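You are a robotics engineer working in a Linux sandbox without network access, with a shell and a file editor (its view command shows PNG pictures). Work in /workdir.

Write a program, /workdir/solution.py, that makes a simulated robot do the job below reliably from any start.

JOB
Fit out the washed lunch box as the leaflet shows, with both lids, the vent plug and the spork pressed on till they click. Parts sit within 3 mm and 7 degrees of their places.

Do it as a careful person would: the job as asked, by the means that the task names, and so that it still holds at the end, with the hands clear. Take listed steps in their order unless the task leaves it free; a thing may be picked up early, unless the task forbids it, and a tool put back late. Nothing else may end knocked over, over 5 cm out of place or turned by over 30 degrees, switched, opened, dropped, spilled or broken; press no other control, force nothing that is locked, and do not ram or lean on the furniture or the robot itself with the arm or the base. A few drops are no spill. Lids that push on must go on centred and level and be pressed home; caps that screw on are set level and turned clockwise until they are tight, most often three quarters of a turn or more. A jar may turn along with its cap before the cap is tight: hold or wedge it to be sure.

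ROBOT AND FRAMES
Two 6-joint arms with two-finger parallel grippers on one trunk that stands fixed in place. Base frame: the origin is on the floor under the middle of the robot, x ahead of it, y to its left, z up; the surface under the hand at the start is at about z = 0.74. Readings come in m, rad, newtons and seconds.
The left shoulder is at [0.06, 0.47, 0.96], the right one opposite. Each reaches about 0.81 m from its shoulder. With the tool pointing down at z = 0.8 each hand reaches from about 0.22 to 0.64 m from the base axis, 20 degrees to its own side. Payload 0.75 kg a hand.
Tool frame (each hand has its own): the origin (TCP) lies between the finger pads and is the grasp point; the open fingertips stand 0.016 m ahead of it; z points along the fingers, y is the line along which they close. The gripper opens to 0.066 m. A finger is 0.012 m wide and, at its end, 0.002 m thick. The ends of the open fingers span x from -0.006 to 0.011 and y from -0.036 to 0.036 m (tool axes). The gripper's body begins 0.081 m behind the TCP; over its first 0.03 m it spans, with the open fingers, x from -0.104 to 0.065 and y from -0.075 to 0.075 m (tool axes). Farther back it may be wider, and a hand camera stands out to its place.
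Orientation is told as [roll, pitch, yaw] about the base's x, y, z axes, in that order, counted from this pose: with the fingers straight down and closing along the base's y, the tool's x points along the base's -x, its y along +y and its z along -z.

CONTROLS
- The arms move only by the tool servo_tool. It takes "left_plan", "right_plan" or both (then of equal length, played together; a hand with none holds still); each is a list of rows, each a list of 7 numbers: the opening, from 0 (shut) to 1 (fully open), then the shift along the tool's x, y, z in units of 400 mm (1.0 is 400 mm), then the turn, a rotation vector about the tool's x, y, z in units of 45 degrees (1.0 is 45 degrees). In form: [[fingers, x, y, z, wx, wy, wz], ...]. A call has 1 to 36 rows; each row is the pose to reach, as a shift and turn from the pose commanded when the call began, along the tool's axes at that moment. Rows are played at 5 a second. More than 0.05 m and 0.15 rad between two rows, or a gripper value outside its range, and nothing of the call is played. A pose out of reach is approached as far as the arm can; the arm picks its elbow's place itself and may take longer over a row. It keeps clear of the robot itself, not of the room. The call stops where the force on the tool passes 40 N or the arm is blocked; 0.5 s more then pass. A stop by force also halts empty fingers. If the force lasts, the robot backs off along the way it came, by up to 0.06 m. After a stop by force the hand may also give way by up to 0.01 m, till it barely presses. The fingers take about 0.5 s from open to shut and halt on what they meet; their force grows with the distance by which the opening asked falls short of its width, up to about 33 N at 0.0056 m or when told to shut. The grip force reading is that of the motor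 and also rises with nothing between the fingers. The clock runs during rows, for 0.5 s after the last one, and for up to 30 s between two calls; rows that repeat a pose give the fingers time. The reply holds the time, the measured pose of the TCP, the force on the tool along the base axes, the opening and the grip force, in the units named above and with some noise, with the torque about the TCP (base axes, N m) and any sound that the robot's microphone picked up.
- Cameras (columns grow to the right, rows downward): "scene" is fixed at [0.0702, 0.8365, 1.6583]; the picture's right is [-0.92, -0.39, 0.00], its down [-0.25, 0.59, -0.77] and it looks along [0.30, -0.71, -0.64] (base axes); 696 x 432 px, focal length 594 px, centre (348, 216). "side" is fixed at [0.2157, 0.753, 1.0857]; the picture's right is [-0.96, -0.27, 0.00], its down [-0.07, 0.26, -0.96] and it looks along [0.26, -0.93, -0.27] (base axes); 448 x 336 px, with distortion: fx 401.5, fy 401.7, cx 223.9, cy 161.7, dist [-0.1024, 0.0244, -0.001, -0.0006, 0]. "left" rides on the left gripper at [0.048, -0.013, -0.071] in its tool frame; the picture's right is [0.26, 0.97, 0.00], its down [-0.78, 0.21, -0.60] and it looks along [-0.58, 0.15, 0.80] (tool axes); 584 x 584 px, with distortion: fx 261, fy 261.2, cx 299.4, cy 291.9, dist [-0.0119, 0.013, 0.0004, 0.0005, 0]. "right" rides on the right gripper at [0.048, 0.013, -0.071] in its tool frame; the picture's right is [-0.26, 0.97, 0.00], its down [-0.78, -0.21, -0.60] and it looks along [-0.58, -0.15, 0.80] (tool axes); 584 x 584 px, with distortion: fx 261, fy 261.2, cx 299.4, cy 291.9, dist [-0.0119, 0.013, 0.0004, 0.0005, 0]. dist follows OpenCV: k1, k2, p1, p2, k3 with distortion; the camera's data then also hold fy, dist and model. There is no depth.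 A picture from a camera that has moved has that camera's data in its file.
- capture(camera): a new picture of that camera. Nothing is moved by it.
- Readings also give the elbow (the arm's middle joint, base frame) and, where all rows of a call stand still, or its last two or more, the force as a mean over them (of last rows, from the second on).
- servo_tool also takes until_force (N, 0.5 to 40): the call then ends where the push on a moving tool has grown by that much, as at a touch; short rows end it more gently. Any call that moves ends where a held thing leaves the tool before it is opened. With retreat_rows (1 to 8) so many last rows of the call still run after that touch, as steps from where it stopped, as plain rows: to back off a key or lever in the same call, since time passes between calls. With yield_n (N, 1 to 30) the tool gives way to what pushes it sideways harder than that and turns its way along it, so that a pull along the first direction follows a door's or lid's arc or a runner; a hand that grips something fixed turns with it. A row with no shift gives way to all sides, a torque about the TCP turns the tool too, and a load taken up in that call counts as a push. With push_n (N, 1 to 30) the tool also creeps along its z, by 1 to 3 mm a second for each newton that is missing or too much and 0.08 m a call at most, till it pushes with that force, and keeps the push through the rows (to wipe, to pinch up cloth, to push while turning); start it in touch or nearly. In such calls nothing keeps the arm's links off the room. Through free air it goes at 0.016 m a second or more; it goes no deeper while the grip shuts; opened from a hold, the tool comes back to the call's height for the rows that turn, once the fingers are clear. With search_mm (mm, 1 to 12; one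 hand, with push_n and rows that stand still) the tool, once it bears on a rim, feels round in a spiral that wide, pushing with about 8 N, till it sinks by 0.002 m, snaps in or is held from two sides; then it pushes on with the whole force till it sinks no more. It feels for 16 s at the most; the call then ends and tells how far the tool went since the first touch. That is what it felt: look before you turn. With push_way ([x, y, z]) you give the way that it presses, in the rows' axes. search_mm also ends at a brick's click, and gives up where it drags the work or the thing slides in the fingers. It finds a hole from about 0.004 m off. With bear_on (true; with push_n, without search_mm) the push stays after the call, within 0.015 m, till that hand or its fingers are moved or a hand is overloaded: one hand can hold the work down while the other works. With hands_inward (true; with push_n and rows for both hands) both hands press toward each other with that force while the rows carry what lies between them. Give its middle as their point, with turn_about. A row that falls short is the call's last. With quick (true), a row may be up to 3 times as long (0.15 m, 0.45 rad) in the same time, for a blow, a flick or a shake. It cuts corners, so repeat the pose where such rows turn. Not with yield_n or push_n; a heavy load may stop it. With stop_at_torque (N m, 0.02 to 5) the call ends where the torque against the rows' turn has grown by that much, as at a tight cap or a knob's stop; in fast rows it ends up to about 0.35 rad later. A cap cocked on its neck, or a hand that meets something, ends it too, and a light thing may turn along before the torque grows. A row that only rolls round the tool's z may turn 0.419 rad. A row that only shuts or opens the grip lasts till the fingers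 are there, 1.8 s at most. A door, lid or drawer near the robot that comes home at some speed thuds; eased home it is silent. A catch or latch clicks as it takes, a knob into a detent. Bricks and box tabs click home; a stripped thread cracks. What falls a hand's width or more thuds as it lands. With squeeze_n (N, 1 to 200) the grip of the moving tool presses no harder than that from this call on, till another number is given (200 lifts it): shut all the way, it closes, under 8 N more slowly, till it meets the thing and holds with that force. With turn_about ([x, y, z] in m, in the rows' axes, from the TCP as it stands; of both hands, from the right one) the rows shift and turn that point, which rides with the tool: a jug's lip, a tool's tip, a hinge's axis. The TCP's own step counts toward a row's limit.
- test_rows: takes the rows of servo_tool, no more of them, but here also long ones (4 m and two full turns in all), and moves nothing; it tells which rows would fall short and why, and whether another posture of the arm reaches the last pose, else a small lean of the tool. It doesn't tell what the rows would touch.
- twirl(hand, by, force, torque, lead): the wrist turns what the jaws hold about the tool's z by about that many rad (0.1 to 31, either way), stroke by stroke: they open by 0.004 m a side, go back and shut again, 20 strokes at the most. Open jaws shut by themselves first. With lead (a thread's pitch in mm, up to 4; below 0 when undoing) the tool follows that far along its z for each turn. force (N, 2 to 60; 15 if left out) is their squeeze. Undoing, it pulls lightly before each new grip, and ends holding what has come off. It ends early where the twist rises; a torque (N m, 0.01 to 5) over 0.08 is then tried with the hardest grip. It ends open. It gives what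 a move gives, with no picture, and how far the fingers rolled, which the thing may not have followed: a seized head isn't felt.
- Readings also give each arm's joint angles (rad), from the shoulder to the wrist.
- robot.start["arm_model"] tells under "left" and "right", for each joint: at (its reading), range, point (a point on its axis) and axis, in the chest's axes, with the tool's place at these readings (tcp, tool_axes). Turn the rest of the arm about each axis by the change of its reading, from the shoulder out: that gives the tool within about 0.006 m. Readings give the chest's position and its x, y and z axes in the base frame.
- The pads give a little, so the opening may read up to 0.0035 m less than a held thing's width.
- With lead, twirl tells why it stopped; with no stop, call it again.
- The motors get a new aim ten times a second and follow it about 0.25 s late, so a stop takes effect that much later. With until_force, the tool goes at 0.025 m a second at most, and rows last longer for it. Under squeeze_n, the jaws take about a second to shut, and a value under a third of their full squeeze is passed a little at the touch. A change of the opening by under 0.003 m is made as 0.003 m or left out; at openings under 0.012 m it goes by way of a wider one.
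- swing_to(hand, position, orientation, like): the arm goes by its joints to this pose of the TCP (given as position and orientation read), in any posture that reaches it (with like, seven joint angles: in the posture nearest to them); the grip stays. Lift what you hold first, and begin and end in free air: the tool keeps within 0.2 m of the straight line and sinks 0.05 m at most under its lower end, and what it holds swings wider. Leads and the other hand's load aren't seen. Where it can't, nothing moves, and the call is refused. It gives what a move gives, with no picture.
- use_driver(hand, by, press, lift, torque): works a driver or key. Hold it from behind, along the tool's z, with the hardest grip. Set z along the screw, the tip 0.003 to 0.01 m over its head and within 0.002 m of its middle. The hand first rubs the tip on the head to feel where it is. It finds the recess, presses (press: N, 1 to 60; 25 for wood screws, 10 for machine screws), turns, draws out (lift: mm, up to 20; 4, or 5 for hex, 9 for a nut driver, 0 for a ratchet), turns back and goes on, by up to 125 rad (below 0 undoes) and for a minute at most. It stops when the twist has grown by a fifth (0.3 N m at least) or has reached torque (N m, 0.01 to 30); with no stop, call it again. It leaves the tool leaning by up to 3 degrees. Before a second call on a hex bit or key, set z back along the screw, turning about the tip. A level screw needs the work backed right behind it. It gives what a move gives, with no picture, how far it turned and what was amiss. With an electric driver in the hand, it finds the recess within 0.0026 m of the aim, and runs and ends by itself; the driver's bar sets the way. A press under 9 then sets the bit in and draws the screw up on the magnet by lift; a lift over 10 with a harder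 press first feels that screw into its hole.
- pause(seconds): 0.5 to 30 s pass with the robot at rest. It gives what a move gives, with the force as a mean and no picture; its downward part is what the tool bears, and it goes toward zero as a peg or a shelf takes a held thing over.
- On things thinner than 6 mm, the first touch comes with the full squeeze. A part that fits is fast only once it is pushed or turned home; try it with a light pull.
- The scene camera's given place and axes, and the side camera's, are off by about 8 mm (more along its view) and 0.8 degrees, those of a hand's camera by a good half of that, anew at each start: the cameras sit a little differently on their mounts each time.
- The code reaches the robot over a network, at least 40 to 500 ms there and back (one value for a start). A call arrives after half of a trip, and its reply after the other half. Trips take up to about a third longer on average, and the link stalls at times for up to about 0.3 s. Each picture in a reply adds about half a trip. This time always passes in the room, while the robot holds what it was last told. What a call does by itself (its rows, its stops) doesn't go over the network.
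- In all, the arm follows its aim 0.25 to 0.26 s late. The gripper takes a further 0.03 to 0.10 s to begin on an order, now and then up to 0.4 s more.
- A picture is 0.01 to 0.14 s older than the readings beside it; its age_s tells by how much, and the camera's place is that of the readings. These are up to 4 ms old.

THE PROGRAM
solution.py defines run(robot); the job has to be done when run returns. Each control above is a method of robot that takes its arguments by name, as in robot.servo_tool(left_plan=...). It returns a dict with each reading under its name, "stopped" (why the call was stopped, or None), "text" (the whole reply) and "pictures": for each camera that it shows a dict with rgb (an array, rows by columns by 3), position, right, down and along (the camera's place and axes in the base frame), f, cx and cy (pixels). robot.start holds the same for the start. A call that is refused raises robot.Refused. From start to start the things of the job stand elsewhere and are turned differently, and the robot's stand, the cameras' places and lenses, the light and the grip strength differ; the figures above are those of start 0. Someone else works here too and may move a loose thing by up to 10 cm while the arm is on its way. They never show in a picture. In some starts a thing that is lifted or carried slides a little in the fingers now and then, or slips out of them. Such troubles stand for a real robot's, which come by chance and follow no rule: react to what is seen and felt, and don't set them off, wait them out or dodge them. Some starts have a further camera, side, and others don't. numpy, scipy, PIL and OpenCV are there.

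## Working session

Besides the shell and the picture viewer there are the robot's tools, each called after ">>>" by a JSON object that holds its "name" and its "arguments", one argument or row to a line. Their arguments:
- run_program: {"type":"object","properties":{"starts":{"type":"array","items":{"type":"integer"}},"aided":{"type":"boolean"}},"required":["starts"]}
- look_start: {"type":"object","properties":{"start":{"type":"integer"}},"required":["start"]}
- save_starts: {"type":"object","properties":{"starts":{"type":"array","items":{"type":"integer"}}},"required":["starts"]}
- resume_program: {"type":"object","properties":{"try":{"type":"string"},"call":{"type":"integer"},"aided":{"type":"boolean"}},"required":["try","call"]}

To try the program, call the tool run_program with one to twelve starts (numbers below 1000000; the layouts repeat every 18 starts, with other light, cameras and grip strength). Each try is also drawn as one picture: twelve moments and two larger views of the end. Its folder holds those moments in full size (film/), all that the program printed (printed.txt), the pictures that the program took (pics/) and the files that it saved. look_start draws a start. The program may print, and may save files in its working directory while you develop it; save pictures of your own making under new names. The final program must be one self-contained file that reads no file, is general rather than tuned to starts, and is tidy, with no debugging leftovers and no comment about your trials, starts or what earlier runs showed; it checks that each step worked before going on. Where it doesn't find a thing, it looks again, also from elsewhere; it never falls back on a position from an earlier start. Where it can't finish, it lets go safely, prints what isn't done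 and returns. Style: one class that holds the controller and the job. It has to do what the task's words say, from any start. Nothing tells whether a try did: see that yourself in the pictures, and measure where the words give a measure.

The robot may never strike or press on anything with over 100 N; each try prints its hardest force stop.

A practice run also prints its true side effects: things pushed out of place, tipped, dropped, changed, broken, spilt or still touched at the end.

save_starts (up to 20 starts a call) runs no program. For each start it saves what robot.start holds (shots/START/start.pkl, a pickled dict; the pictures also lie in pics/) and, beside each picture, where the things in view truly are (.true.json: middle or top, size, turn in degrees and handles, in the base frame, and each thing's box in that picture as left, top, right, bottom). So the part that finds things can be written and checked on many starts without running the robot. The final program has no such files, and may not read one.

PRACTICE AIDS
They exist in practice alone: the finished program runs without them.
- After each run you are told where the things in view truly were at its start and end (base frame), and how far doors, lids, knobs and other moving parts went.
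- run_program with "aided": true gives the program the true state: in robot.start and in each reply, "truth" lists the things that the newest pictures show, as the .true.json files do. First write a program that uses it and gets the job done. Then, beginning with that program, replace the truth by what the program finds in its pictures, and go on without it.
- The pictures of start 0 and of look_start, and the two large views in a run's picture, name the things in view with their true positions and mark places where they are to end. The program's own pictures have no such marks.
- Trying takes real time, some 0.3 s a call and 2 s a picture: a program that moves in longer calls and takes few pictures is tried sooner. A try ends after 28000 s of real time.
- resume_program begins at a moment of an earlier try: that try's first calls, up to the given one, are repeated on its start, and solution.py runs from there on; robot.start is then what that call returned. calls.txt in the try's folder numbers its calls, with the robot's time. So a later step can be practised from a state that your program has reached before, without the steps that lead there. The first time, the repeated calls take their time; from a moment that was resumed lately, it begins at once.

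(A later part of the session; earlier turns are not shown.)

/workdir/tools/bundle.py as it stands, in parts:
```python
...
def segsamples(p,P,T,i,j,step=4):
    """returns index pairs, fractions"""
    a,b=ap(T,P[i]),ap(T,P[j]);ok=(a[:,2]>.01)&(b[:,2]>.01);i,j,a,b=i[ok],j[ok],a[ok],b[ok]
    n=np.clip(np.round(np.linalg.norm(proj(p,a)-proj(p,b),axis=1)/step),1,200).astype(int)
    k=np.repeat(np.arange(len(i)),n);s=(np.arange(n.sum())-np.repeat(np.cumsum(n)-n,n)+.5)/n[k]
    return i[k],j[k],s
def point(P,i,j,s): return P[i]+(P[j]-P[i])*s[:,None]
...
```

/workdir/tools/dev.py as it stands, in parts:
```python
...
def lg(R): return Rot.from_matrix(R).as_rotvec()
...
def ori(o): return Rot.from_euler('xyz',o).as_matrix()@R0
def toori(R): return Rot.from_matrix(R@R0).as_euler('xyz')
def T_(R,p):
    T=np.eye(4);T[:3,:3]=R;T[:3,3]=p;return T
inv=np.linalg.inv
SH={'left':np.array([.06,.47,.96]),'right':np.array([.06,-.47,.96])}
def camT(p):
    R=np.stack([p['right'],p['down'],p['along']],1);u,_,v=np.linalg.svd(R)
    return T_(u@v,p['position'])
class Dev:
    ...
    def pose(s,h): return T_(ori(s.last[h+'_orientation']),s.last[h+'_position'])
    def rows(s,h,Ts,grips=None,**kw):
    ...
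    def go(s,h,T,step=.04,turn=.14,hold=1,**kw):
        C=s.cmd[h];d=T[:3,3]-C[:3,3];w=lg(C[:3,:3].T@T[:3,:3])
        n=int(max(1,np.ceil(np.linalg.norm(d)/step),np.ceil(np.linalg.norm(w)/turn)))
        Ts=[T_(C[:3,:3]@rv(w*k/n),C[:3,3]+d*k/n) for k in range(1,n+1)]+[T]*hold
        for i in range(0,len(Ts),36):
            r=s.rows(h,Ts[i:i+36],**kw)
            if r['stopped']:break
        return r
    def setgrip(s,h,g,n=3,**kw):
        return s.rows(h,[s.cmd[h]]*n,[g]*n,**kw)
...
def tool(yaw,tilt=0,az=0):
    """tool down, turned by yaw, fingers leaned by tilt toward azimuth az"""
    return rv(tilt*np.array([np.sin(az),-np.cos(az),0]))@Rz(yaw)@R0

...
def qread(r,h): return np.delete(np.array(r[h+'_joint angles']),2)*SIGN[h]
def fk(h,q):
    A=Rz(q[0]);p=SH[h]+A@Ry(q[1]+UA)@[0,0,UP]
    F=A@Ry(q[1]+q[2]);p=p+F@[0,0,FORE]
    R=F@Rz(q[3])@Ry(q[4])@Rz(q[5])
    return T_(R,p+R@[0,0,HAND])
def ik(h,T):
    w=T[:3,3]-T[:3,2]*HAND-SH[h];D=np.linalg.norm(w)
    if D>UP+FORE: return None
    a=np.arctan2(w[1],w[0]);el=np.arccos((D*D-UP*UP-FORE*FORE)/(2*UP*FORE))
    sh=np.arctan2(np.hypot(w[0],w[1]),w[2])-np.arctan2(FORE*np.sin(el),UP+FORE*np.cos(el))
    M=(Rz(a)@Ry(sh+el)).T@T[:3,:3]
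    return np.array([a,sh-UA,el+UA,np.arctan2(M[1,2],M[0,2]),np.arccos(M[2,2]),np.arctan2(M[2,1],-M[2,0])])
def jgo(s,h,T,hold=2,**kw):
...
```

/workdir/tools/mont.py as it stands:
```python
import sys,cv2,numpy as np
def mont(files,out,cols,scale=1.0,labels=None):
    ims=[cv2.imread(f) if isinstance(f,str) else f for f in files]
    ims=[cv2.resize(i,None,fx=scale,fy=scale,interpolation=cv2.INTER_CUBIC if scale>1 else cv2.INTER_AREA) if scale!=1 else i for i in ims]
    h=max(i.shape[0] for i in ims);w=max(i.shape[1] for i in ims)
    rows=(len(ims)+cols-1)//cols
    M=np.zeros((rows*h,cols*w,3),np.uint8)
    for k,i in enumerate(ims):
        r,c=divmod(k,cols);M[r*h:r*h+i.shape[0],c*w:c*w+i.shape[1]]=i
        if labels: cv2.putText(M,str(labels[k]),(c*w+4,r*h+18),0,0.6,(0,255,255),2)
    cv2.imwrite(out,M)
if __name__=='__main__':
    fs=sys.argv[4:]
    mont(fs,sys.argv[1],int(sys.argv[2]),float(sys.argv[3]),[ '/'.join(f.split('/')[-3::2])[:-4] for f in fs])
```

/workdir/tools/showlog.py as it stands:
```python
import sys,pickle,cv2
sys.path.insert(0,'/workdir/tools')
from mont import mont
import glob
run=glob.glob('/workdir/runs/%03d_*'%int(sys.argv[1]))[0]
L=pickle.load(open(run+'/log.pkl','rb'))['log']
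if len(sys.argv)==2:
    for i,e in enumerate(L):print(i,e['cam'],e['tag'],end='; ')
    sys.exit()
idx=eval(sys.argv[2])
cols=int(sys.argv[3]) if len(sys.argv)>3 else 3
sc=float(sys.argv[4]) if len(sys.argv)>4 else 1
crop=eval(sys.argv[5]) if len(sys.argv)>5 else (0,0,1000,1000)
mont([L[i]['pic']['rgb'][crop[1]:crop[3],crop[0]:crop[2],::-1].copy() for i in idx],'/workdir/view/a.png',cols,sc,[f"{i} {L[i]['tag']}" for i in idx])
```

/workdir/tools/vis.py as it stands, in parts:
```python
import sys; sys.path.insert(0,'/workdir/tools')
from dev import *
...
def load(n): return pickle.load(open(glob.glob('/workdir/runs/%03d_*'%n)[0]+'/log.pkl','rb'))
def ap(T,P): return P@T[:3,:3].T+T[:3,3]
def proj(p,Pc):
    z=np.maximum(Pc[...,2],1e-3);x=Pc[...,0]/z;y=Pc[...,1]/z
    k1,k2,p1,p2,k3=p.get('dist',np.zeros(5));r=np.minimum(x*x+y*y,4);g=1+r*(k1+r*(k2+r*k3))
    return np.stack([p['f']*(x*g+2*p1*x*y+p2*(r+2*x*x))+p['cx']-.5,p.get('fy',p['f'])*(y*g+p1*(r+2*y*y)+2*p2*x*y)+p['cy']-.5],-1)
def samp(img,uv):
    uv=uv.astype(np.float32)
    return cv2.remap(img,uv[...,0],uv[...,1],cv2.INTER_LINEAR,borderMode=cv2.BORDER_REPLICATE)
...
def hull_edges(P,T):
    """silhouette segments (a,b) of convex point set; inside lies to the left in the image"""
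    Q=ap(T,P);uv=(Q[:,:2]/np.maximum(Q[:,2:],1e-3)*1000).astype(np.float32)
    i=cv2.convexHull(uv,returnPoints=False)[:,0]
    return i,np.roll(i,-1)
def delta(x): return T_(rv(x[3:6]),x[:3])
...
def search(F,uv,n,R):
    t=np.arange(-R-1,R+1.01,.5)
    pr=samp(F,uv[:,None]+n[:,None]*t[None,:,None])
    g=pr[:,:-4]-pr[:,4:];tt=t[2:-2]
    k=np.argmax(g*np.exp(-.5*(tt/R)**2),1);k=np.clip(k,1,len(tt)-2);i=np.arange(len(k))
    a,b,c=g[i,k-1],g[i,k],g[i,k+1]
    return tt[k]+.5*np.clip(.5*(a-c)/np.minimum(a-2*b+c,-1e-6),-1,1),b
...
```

View /workdir/view/a.png

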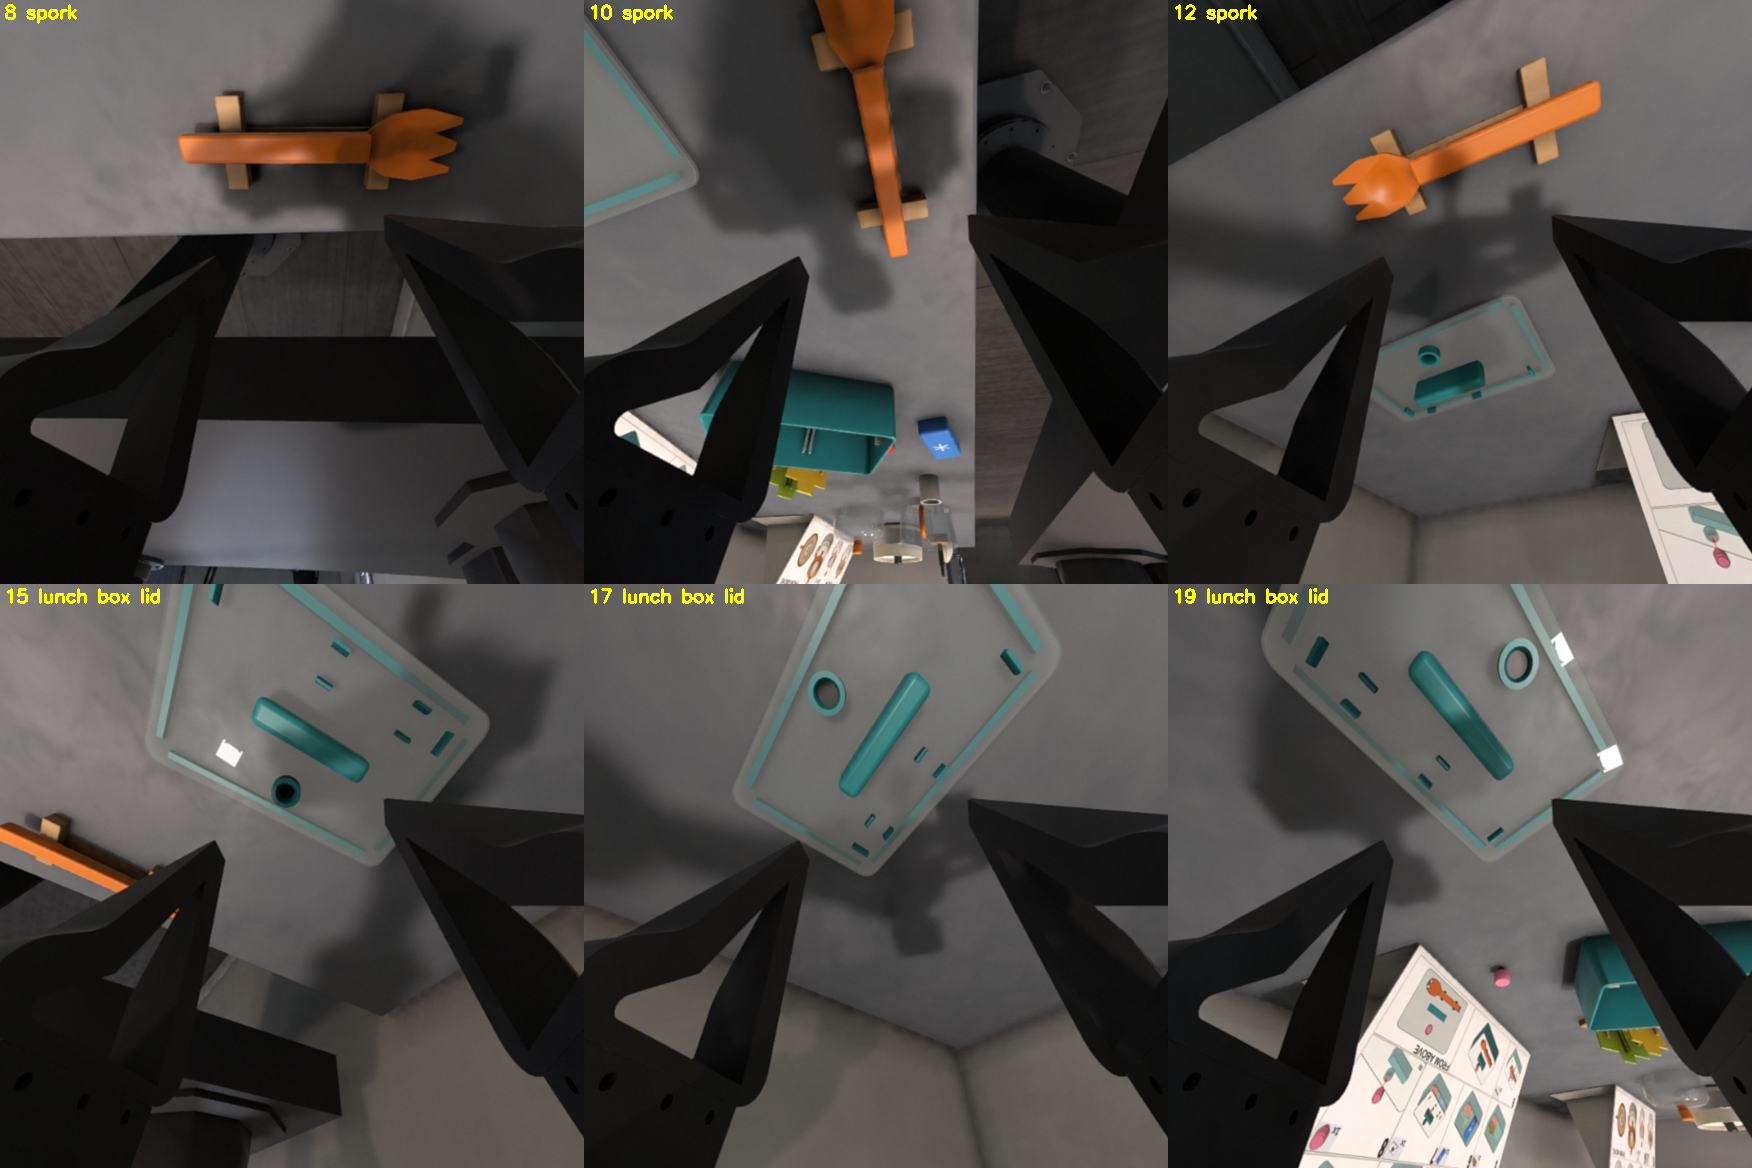

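```bash
cd /workdir; python tools/showlog.py 7 '[8,10,12,13,16,17,18,19,20,21,22,23]' 4 0.85; cat tools/t5.py
```

```text
from bundle import *
def shape(q):
    return dict(body=np.vstack([rrect(.093,.059,.0098,.06),rrect(.093,.059,.0095,.0048)]),ro=circ(.0232,.0118,(.049,-.029)),ri=circ(.0209,.0118,(.049,-.029)))
def edges(S,T,R,q):
    o=[('body',*hull_edges(S['body'],T),'teal',4,None,1)]
    if R<=4:
        o.append(('ro',*hull_edges(S['ro'],T),'red',15,lambda X,c:inbox(X,c)&(((c[:2]-X[:,:2])*(X[:,:2]-[.049,-.029])).sum(1)<0),1))
        o.append(('ri',*hull_edges(S['ri'],T),'red',15,lambda X,c:inbox(X,c)&(((c[:2]-X[:,:2])*(X[:,:2]-[.049,-.029])).sum(1)>0),-1))
    return o
out={}
for run in ('006_start3','006_start4','006_start11'):
  L=pickle.load(open(f'/workdir/runs/{run}/log.pkl','rb'))['log']
  for h in('right','left'):
    V=[v for v in L if v['cam']==h];fm=fingers(L,h);res=[]
    for v in V:
        p=v['pic'];B=thing(v,'lunch box');T=inv(camT(p))@B;v['teal']=feat(p,(-1,.5,.5));v['red']=feat(p,(1,0,0));v['fing']=fm
        m=np.zeros((584,584),np.uint8);cv2.fillConvexPoly(m,cv2.convexHull(proj(p,ap(T,shape(0)['body'])).astype(np.int32)),1)
        t=((v['teal']>10)*2.-1)*(fm==0)
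        sc=cv2.matchTemplate(np.pad(t,50).astype(np.float32),m.astype(np.float32),cv2.TM_CCORR);dy,dx=np.array(np.unravel_index(sc.argmax(),sc.shape))-50
        v['T']=T_(rv([-dy/330,dx/300,0]),0)@T
        bundle([v],shape,edges,{},[],Rs=(15,10,6,4,3),verbose=False)
        r=np.concatenate([((proj(p,ap(v['T'],point(shape(0)[nm],i,j,s)))-uv)*n).sum(1) for nm,i,j,s,uv,n in v['M']])
        C=B@inv(v['T']);Cr=camT(p);E=C@inv(Cr)
        res.append(dict(C=C,Cr=Cr,B=B,read=v['read'],cmd=v['cmd'][h],good=(abs(r)<.7).mean(),n=len(r)))
    print(run,h,np.round([r['good'] for r in res],2))
    out[run,h]=res
pickle.dump(out,open('/workdir/view/cal.pkl','wb'))
```

View /workdir/view/a.png

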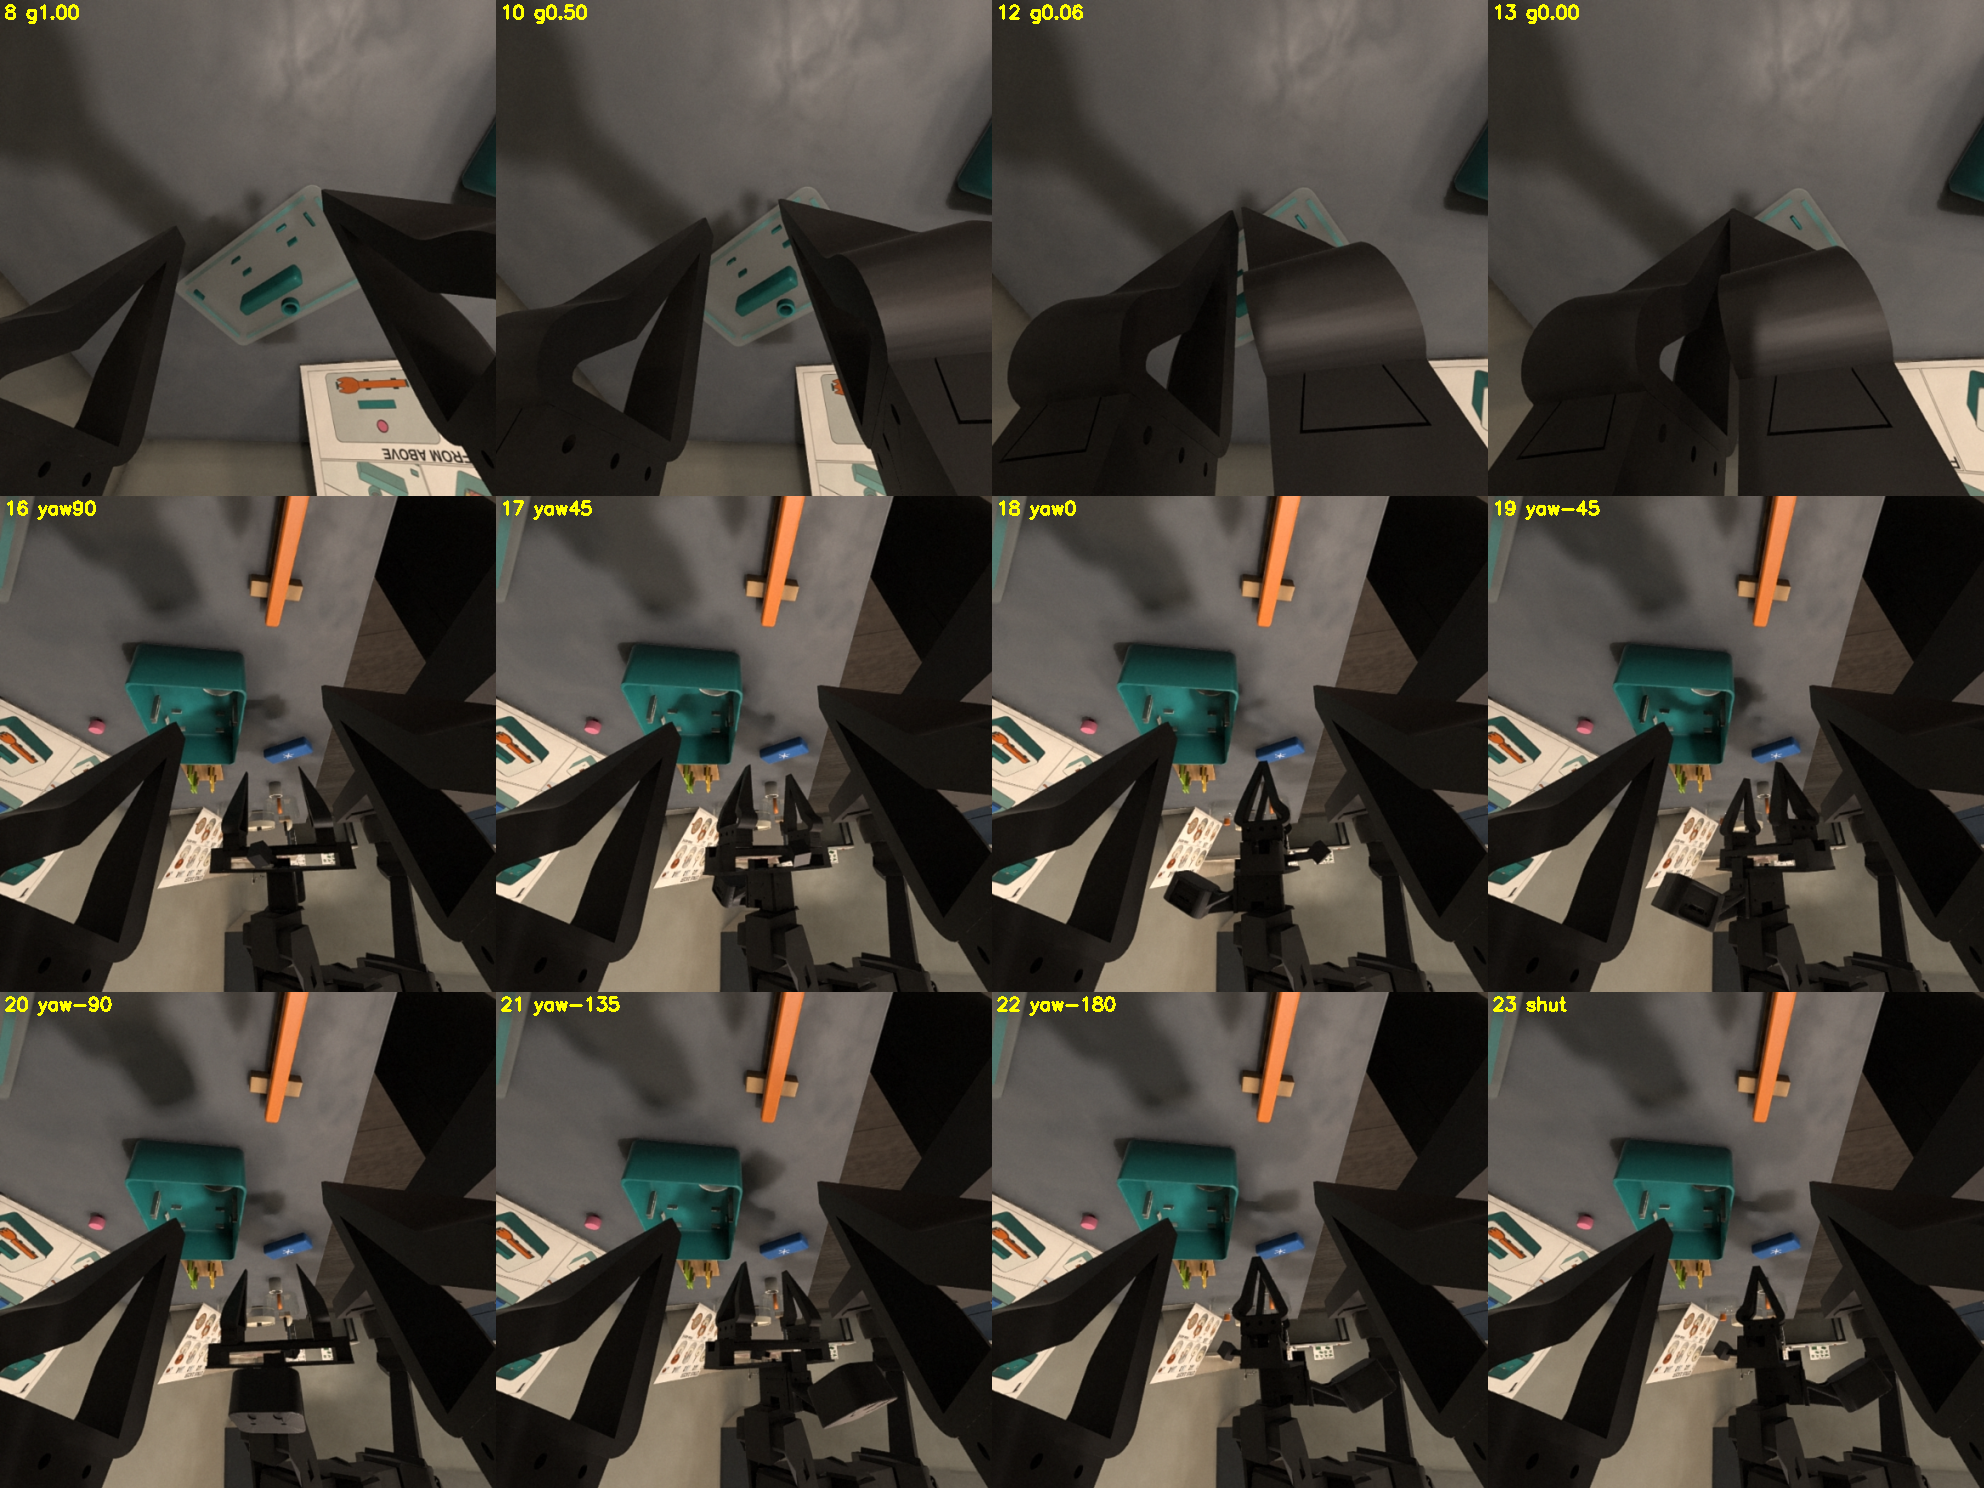

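View /workdir/view/plans.png

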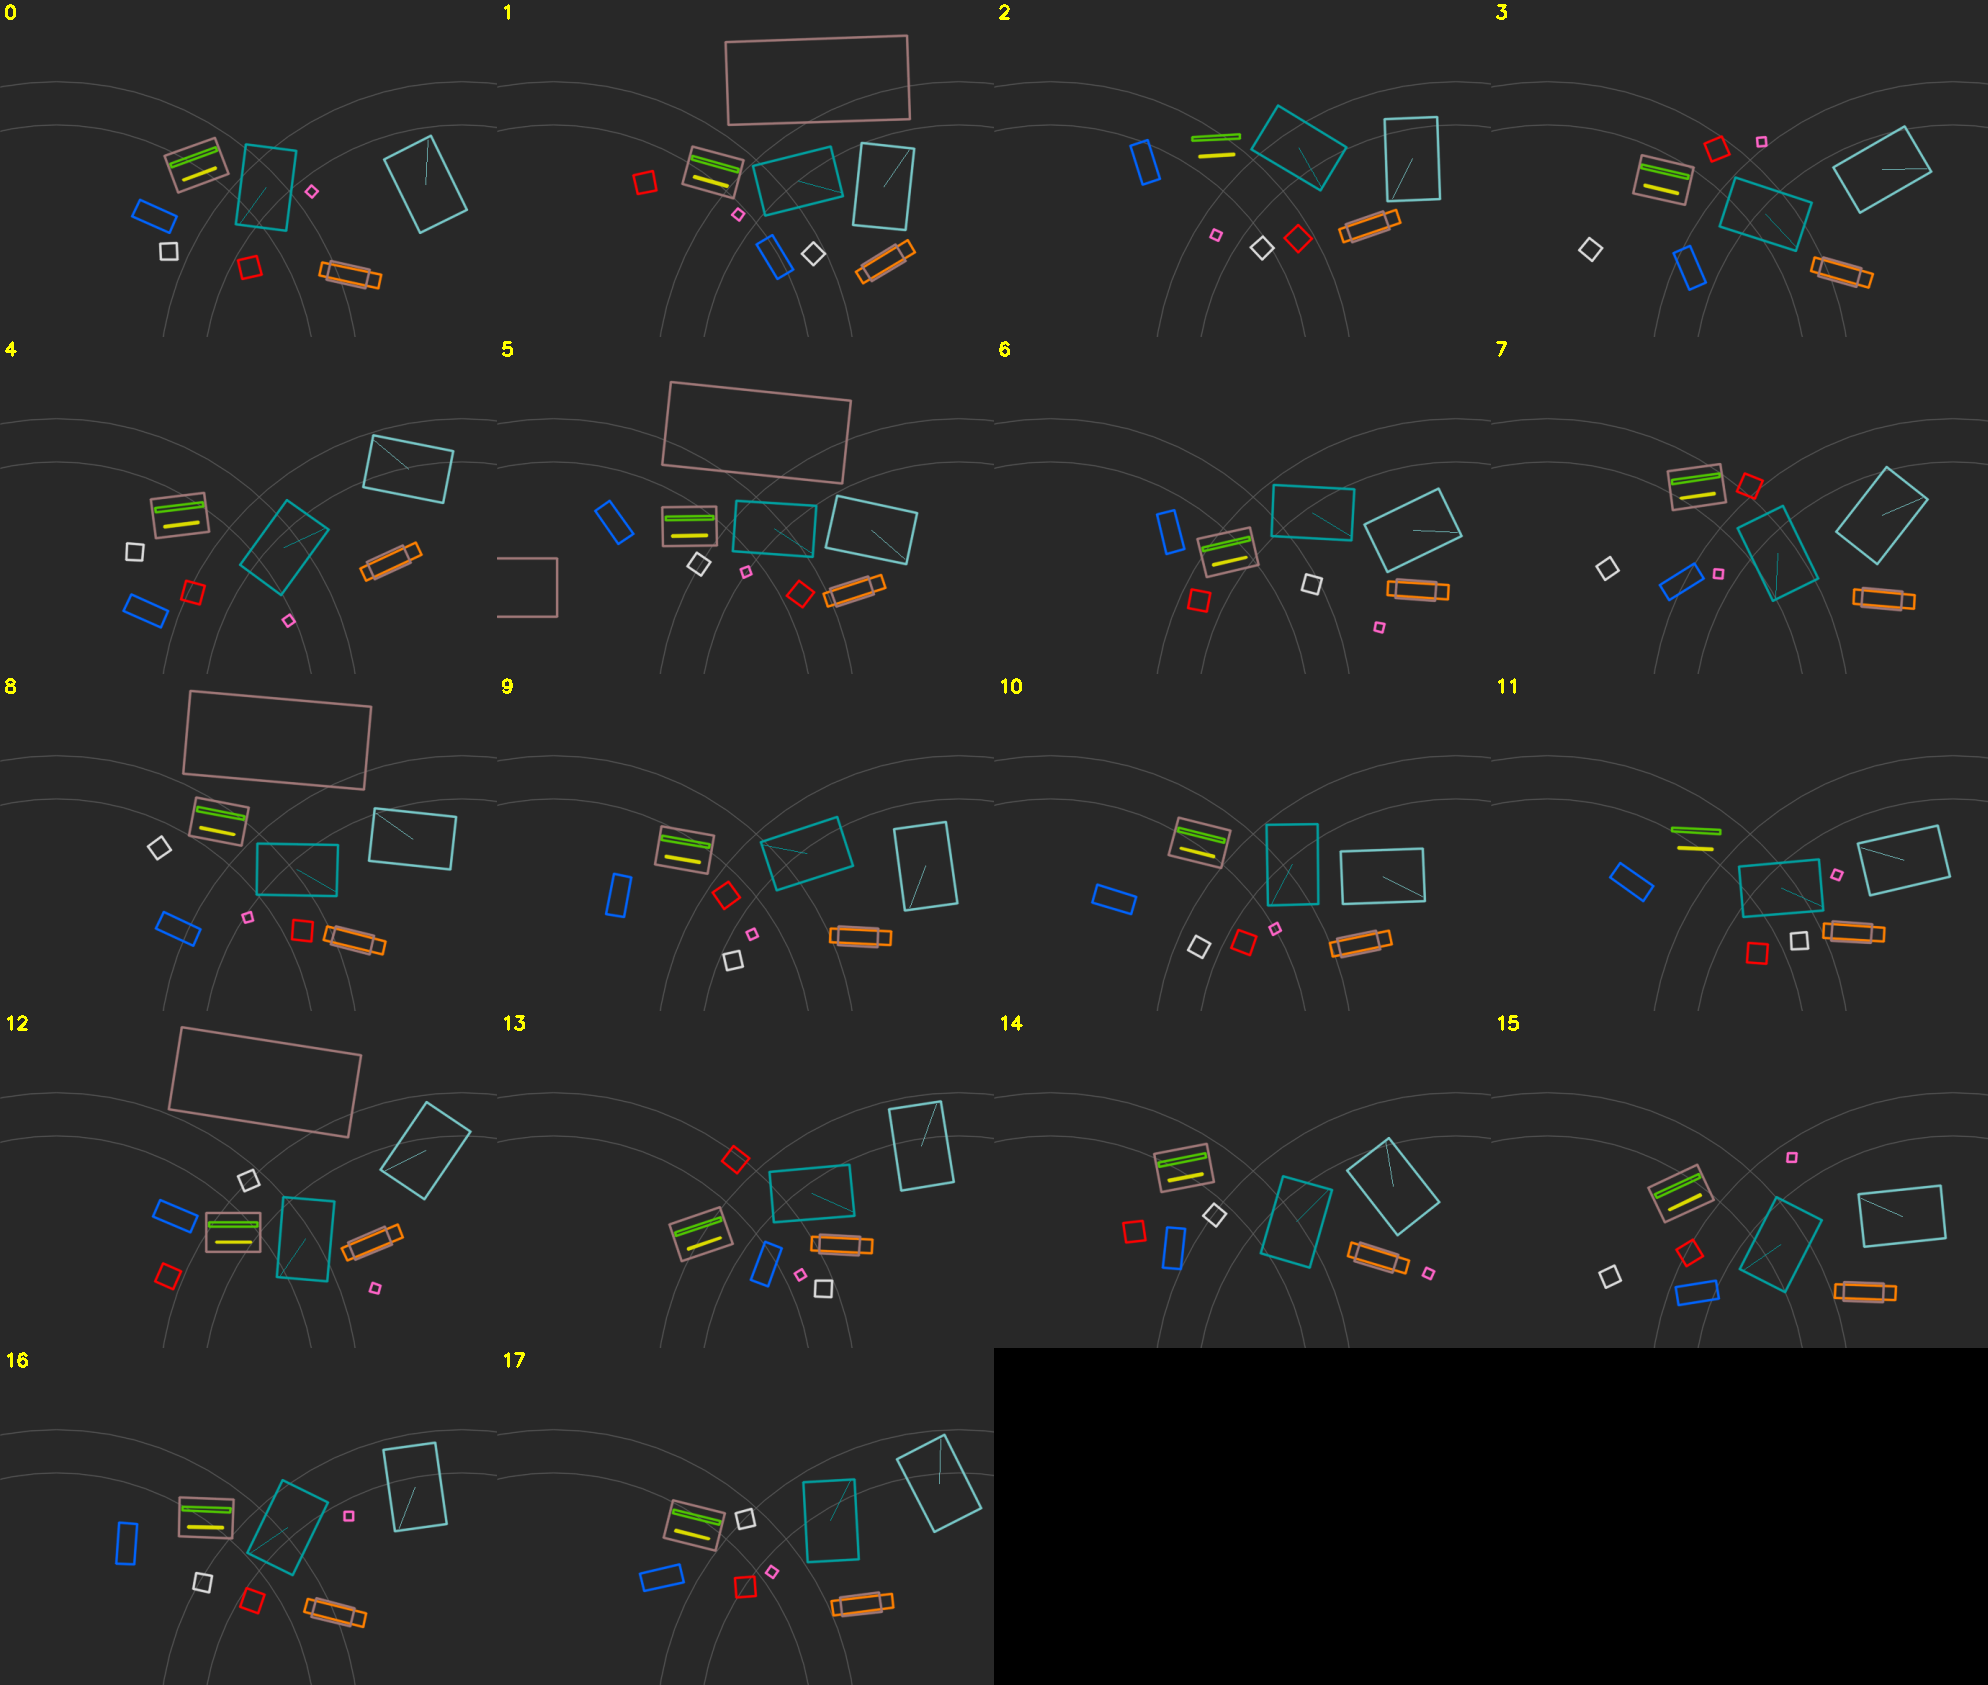

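```bash
cd /workdir; cat > tools/f1.py <<'E'
from vis import *
L=pickle.load(open('/workdir/runs/007_start3/log.pkl','rb'))['log']
ims=[]
for i in (0,2,4,8,10,12):
    p=L[i]['pic'];im=(255*(p['rgb'][...,::-1]/255.)**.5*1.3).clip(0,255).astype(np.uint8)
    ims.append(cv2.resize(im[170:400,140:460],None,fx=2,fy=2,interpolation=cv2.INTER_CUBIC))
    print(L[i]['read'][L[i]['cam']+'_width'])
mont(ims,'/workdir/view/a.png',3)
E
cd tools; python f1.py
```

```text
0.0661
0.033
0.0039
0.0661
0.033
0.0039
```

View /workdir/view/a.png

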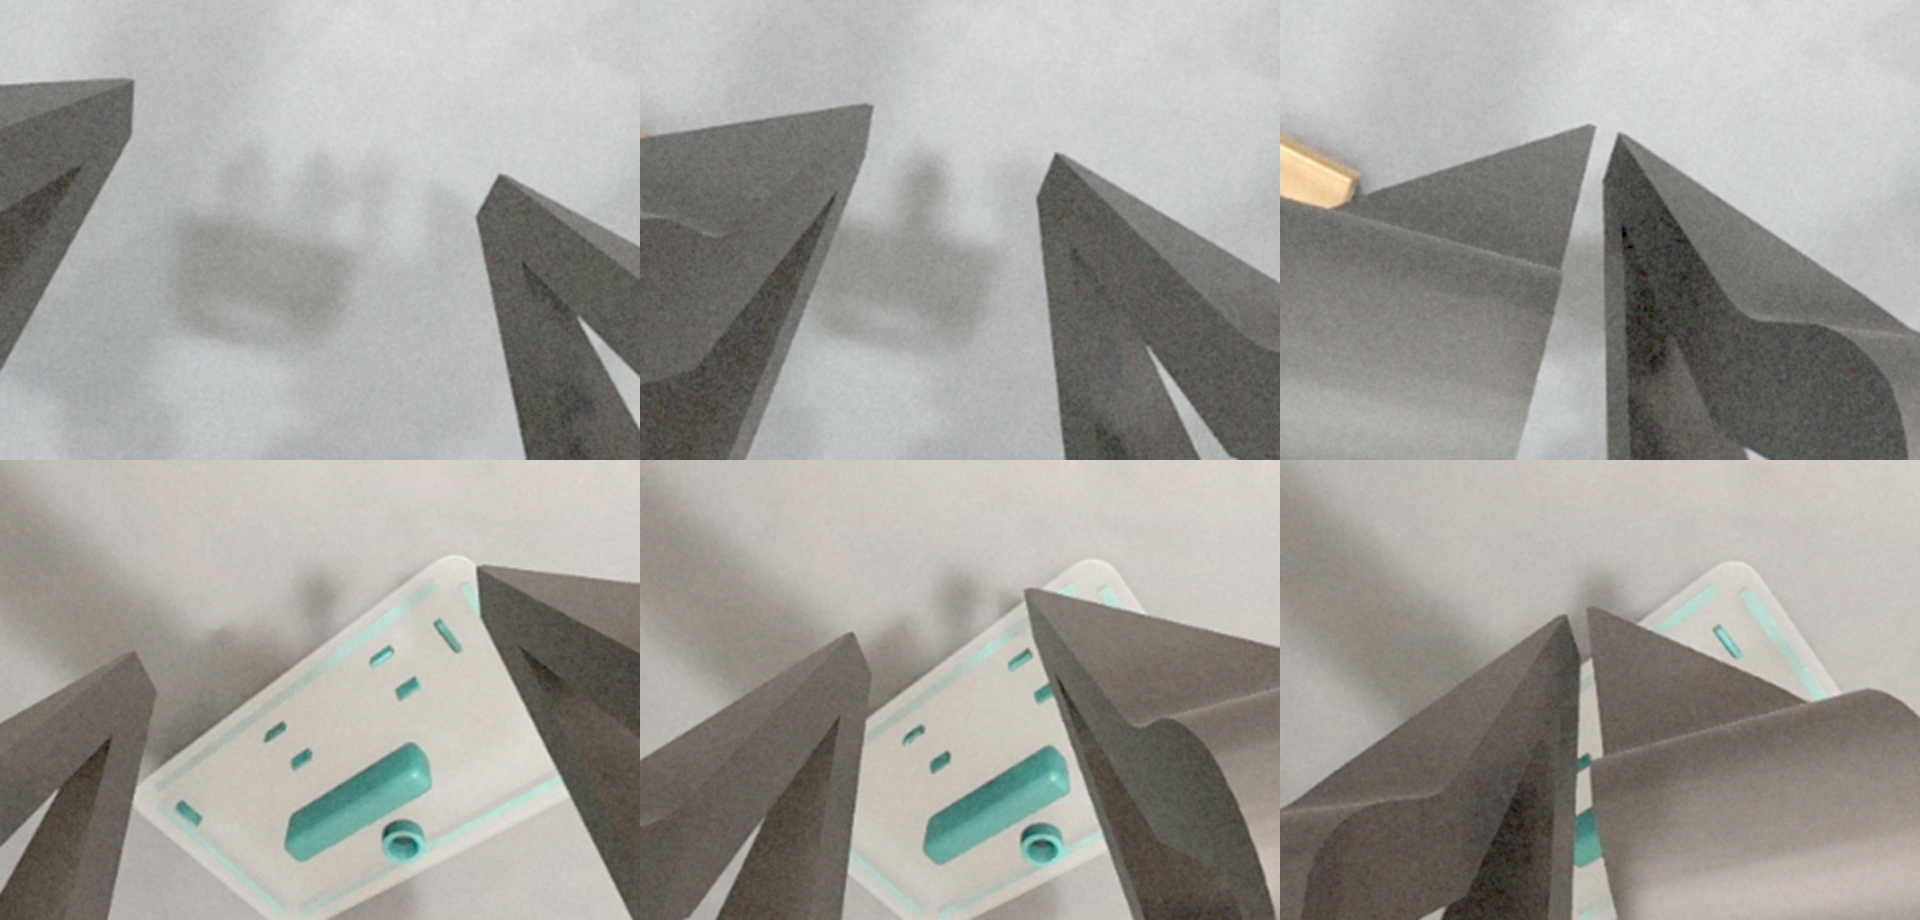

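```bash
cd /workdir; cat > tools/f2.py <<'E'
from vis import *
groups=[]
for s in (3,4,11):
    L=pickle.load(open(f'/workdir/runs/007_start{s}/log.pkl','rb'))['log']
    for h,idx in (('left',(0,1,2,3,4)),('right',(8,9,10,11,12))):
        g=[]
        for i in idx:
            e=L[i];r=e['read'];M=inv(T_(ori(r[h+'_orientation']),r[h+'_position']))@camT(e['pic'])
            g.append(dict(pic=e['pic'],w=r[h+'_width'],M=M,h=h))
        groups.append(g)
for g in groups: print(g[0]['M'][:3].round(4).ravel())
def unproj(p,uv):
    K=np.array([[p['f'],0,p['cx']-.5],[0,p['fy'],p['cy']-.5],[0,0,1]])
    return np.r_[cv2.undistortPoints(np.array([[uv]],float),K,np.array(p['dist']))[0,0],1]
v=groups[0][0];M=v['M']
def hit(uv,y):
    d=M[:3,:3]@unproj(v['pic'],(140+uv[0]/2,170+uv[1]/2));return (M[:3,3]+d*(y-M[1,3])/d[1])*1000
for uv,y in (((133,80),-.033),((131,135),-.033),((0,365),-.033),((500,175),.033),((477,215),.033),((525,455),.033),((640,285),.033),((0,130),-.033)): print(uv,hit(uv,y))
pickle.dump(groups,open('/workdir/view/fg.pkl','wb'))
E
cd tools; python f2.py
```

```text
[ 0.2559 -0.7752 -0.5776  0.0478  0.9667  0.2042  0.1542 -0.0116 -0.0016 -0.5978  0.8016 -0.0707]
[-0.2567 -0.7748 -0.5777  0.0483  0.9665 -0.2073 -0.1514  0.0119 -0.0024 -0.5972  0.8021 -0.0706]
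[ 0.2565 -0.7766 -0.5754  0.0481  0.9665  0.2062  0.1526 -0.0122  0.0002 -0.5953  0.8035 -0.0705]
[-0.2569 -0.7754 -0.5768  0.0479  0.9664 -0.2062 -0.1532  0.012  -0.0001 -0.5968  0.8024 -0.0708]
[ 0.2548 -0.777  -0.5757  0.0478  0.967   0.2047  0.1517 -0.0139 -0.0001 -0.5953  0.8035 -0.0703]
[-0.2569 -0.7757 -0.5765  0.0481  0.9664 -0.2068 -0.1524  0.0137 -0.001  -0.5963  0.8028 -0.0709]
(133, 80) [ 11.7224 -33.      13.0606]
(131, 135) [  1.3943 -33.      13.7366]
(0, 365) [ -2.6545 -33.     -34.1834]
(500, 175) [10.6949 33.     13.5002]
(477, 215) [ 1.2036 33.     14.0435]
(525, 455) [ -8.95    33.     -30.6742]
(640, 285) [ 19.8422  33.     -27.0328]
(0, 130) [ 22.6156 -33.     -29.1831]
```

```bash
cd /workdir; cat > tools/f3.py <<'E'
from vis import *
from bundle import segsamples,point
groups=pickle.load(open('/workdir/view/fg.pkl','rb'))
for s in range(18):
    r=pickle.load(open(f'/workdir/shots/{s}/start.pkl','rb'))
    for h in SH:
        p=r['pictures'][h];groups.append([dict(pic=p,w=r[h+'_width'],h=h,M=inv(T_(ori(r[h+'_orientation']),r[h+'_position']))@camT(p))])
names='x0 x1 t e0 X0 X1 T e1'.split()
par=np.array([0,10,1.5,0,-7,20,12,0])/1000
def shape(q,w,s):
    x0,x1,t,e0,X0,X1,T,e1=q
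    return np.array([[x,s*(w/2+y),z] for xs,ys,z in(((x0,x1),(e0,e0+t),.016),((X0,X1),(e1,e1+T),-.024)) for x in xs for y in ys])
for g in groups:
    for v in g: v['F']=-cv2.GaussianBlur(v['pic']['rgb'].astype(np.float32).mean(2),(0,0),.7)
D=np.zeros((len(groups),6));sig=np.array([.003,.003,.006,.006,.006,.006])
def coarse(g):
    best=[]
    for dx in np.arange(-.008,.0081,.001):
      for dy in np.arange(-.008,.0081,.001):
        for dz in np.arange(-.016,.0161,.002):
            v=g[0];T=inv(v['M']@delta([dx,dy,dz,0,0,0]));p=v['pic']
            uv=proj(p,ap(T,v['X']));best.append((np.minimum(samp(v['F'],(uv-2.5*v['n'])[None])-samp(v['F'],(uv+2.5*v['n'])[None]),25).mean(),dx,dy,dz))
    return max(best)
def samples(v,d,q):
    T=inv(v['M']@delta(d));p=v['pic'];o=[]
    for s in(-1,1):
        P=shape(q,v['w'],s);i,j=hull_edges(P,T);k=(i<4)|(j<4);i,j,f=segsamples(p,P,T,i[k],j[k],2.5)
        X=point(P,i,j,f);uv=proj(p,ap(T,X));t=proj(p,ap(T,X+(P[j]-P[i])*.01))-uv;t/=np.linalg.norm(t,axis=1,keepdims=True)
        k=X[:,2]>(-.02 if v['w']>.04 else -.005)
        o.append((s,i[k],j[k],f[k],X[k],uv[k],np.c_[t[:,1],-t[:,0]][k]))
    return o
for a,g in enumerate(groups):
    o=samples(g[0],np.zeros(6),par);g[0]['X']=np.vstack([x[4] for x in o])[::3];g[0]['n']=np.vstack([x[6] for x in o])[::3]
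    b=coarse(g);D[a,:3]=b[1:]
for R in (6,5,4,3,2,2):
    for a,g in enumerate(groups):
        for v in g:
            v['m']=[]
            for s,i,j,f,X,uv,n in samples(v,D[a],par):
                d,gr=search(v['F'],uv,n,R);k=gr>8
                v['m'].append((s,i[k],j[k],f[k],(uv+n*d[:,None])[k],n[k]))
    def res(g,d,q):
        return np.concatenate([((proj(v['pic'],ap(inv(v['M']@delta(d)),point(shape(q,v['w'],s),i,j,f)))-uv)*n).sum(1) for v in g for s,i,j,f,uv,n in v['m']])
    for it in range(5):
        N=len(groups)*6;H=np.zeros((N+8,N+8));b=np.zeros(N+8);al=[]
        for a,g in enumerate(groups):
            r=res(g,D[a],par);al.append(r)
            J=np.array([(res(g,D[a]+np.eye(6)[k]*1e-5,par)-r)/1e-5 for k in range(6)]+[(res(g,D[a],par+np.eye(8)[k]*1e-5)-r)/1e-5 for k in range(8)]).T
            w=1/(1+(r/max(.4,R/6))**2)**2/.6**2;idx=np.r_[6*a+np.arange(6),N+np.arange(8)]
            H[np.ix_(idx,idx)]+=J.T@(J*w[:,None]);b[idx]+=J.T@(w*r)
            H[idx[:6],idx[:6]]+=1/sig**2;b[idx[:6]]+=D[a]/sig**2
        x=-np.linalg.solve(H,b);D+=x[:N].reshape(-1,6);par+=x[N:]
    print(R,np.median(abs(np.concatenate(al))),dict(zip(names,(par*1000).round(2).tolist())))
for a,g in enumerate(groups): print(a,g[0]['h'],(D[a,:3]*1000).round(1),np.degrees(D[a,3:]).round(2),len(al[a]),(abs(al[a])<.6).mean().round(2)) if a<16 or 28<=a<30 else 0
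print(D.mean(0),D.std(0))
E
cd tools; python f3.py; python t6.py | grep -E '^006.* 2 mad'
```

```text
6 0.12355364988682122 {'x0': -0.84, 'x1': 9.03, 't': 1.84, 'e0': -0.13, 'X0': -13.6, 'X1': 17.7, 'T': 14.06, 'e1': 2.96}
5 0.11952652741939063 {'x0': -0.85, 'x1': 9.07, 't': 1.81, 'e0': -0.04, 'X0': -14.69, 'X1': 17.29, 'T': 14.95, 'e1': 3.64}
4 0.10815392068805937 {'x0': -0.83, 'x1': 9.09, 't': 1.81, 'e0': -0.03, 'X0': -14.64, 'X1': 17.38, 'T': 14.78, 'e1': 3.64}
3 0.10450794913562658 {'x0': -0.81, 'x1': 9.1, 't': 1.8, 'e0': -0.05, 'X0': -14.62, 'X1': 17.39, 'T': 14.78, 'e1': 3.62}
2 0.10276423663153889 {'x0': -0.8, 'x1': 9.11, 't': 1.8, 'e0': -0.06, 'X0': -14.63, 'X1': 17.39, 'T': 14.78, 'e1': 3.62}
2 0.10241366527648726 {'x0': -0.8, 'x1': 9.11, 't': 1.8, 'e0': -0.06, 'X0': -14.63, 'X1': 17.39, 'T': 14.79, 'e1': 3.61}
0 left [-0.1  0.8  2.3] [ 0.19  0.01 -0.37] 758 0.84
1 right [ 1.7 -0.6 -3.1] [ 0.58  0.39 -0.1 ] 678 0.65
2 left [-0.3  2.5 12.4] [-0.67  0.07 -0.05] 885 0.63
3 right [0.2 1.  7.8] [-0.18 -0.22 -0.43] 772 0.88
4 left [ 1.5  1.2 -4. ] [ 0.45  0.03 -0.17] 687 0.93
5 right [-2.5 -1.  -9.8] [ 0.22  0.2  -0.04] 614 0.86
6 left [ 2.4  3.7 14.2] [-0.61 -0.17  0.01] 276 0.99
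7 right [-2.1 -0.3 -2.7] [-0.22  0.39  0.02] 206 0.98
8 left [0.1 2.6 1.2] [-0.1  -0.17 -0.47] 216 1.0
9 right [0.7 1.7 4.7] [-0.48 -0.15  0.24] 219 1.0
10 left [2.1 0.6 9.2] [-0.39  0.29  0.07] 253 1.0
11 right [-0.1 -0.9  0.3] [-0.03  0.19  0.01] 216 1.0
12 left [-0.2  0.4  2.3] [ 0.04  0.34 -0.33] 197 0.97
13 right [ 2.7 -0.6 -2.8] [ 0.49 -0.15 -0.07] 203 1.0
14 left [-0.   2.8 12.2] [-0.62 -0.23 -0.  ] 260 1.0
15 right [0.2 0.7 7.9] [-0.19 -0.21 -0.42] 235 0.99
28 left [ 1.   1.2 -4.1] [ 0.28  0.2  -0.14] 200 0.98
29 right [ -2.1  -1.2 -10.2] [ 0.1   0.21 -0.13] 180 1.0
[ 0.0001  0.      0.0007  0.0003  0.0007 -0.0012] [0.002  0.0025 0.0066 0.0055 0.004  0.0053]
006_start3 right 19 2 mad mm [0.37 0.28 0.45] deg [0.13 0.19 0.05] off [ 0.44  0.58 -0.07 -4.49 -1.35 -0.98] mount [ 1.4  0.3 -2.7] [ 0.58  0.47 -0.87] [-0.0095  0.011   0.0024]
006_start3 left 20 2 mad mm [0.23 0.14 0.25] deg [0.14 0.15 0.06] off [-0.03 -0.04  0.16 -1.27 -0.23 -0.78] mount [-0.7  1.1  3.6] [ 0.04  0.72 -0.43] [0.0034 0.0034 0.0026]
006_start4 right 18 2 mad mm [0.37 0.34 0.44] deg [0.13 0.14 0.1 ] off [ 0.12  0.2  -0.07 -2.07  1.61 -0.22] mount [-0.2  2.2  8.2] [-0.06 -0.25 -0.47] [0.0015 0.0057 0.0003]
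006_start4 left 14 2 mad mm [0.35 0.28 0.31] deg [0.25 0.11 0.11] off [ 0.64 -0.19  0.43 -2.15  2.56  0.39] mount [ 0.8  4.  12.7] [-0.25 -0.33  0.24] [0.0122 0.0016 0.0003]
006_start11 right 17 2 mad mm [0.16 0.19 0.27] deg [0.15 0.1  0.06] off [ 1.18  0.    0.17 -2.23  0.19  0.71] mount [ -0.3  -0.1 -10.1] [ 0.22 -0.27  0.69] [ 0.0052 -0.003   0.0011]
006_start11 left 16 2 mad mm [0.66 0.52 0.38] deg [0.14 0.17 0.09] off [ 3.11  0.2  -0.32 -5.89  0.09 -0.17] mount [-0.1  1.3 -3. ] [ 0.4   0.14 -0.11] [-0.012  -0.0015  0.0025]
```

```bash
cd /workdir; cat >> tools/dev.py <<'E'
def jac(h,q):
    T=fk(h,q);J=np.zeros((6,6))
    for k in range(6):
        U=fk(h,q+np.eye(6)[k]*1e-6);J[:,k]=np.r_[U[:3,3]-T[:3,3],lg(U[:3,:3]@T[:3,:3].T)]/1e-6
    return J
def qpose(r,h): return ik(h,T_(ori(r[h+'_orientation']),r[h+'_position']))
E
cat > solution.py <<'E'
import sys; sys.path.insert(0,'/workdir/tools')
from dev import *
np.set_printoptions(precision=1,suppress=True,linewidth=200)
def run(robot):
    d=Dev(robot);rng=np.random.default_rng(1);log=[]
    h='left'
    def rep(tag):
        r=d.last;q=qread(r,h);qc=ik(h,d.cmd[h]);log.append((tag,r,qc))
        print(tag,'t%.1f'%r['time'],'q-qc',(q-qc)*1000,'dp',(d.pose(h)-d.cmd[h])[:3,3]*1000,'F',np.array(r[h+'_wrist_force']),'z%.4f'%r[h+'_position'][2],r['stopped'])
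    def swing(T):
        d.last=robot.swing_to(hand=h,position=list(T[:3,3]),orientation=list(toori(T[:3,:3])));d.cmd[h]=T;print(d.last['text'][:200])
    T=T_(tool(0),[.55,.36,.85]);swing(T);rep('swing')
    for k in range(3): d.last=robot.pause(seconds=1);rep('pause')
    print(d.last['text'])
    q0=ik(h,T)
    amp=np.array([8,30,30,16,16,16])/1000
    for s in (.25,.5,.75,1,1.5,2,1.5,1,.5,0,-.5,-1,-1.5,-2,-1,0):
        d.rows(h,[fk(h,q0+amp*s)]*2);rep('s%.2f'%s);print('    q-q0',(qread(d.last,h)-q0)*1000)
    for k in range(14):
        d.jgo(h,T_(tool(rng.uniform(-1,1),rng.uniform(0,.4),rng.uniform(-3,3)),[rng.uniform(.35,.55),rng.uniform(.1,.4),rng.uniform(.85,.95)]));rep('rand')
    d.jgo(h,T);d.setgrip(h,0,4)
    T=T_(tool(0),[.58,.38,.775]);d.go(h,T);rep('above')
    for z in np.arange(.765,.69,-.008):
        T=T_(tool(0),[.58,.38,z]);d.go(h,T);rep('z%.3f'%z)
        if d.last['stopped']:break
    print(d.last['text'])
    d.go(h,T_(tool(0),[.58,.38,.8]));rep('up')
    swing(T_(tool(0),[.58,.38,.8]));rep('swing')
    d.go(h,T_(tool(0),[.58,.38,.73]),step=.005,until_force=5);rep('until');print(d.last['text'])
    d.go(h,T_(tool(0),[.58,.38,.8]));rep('up')
    pickle.dump(log,open('log.pkl','wb'))
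E
```

```text
(no output)
```

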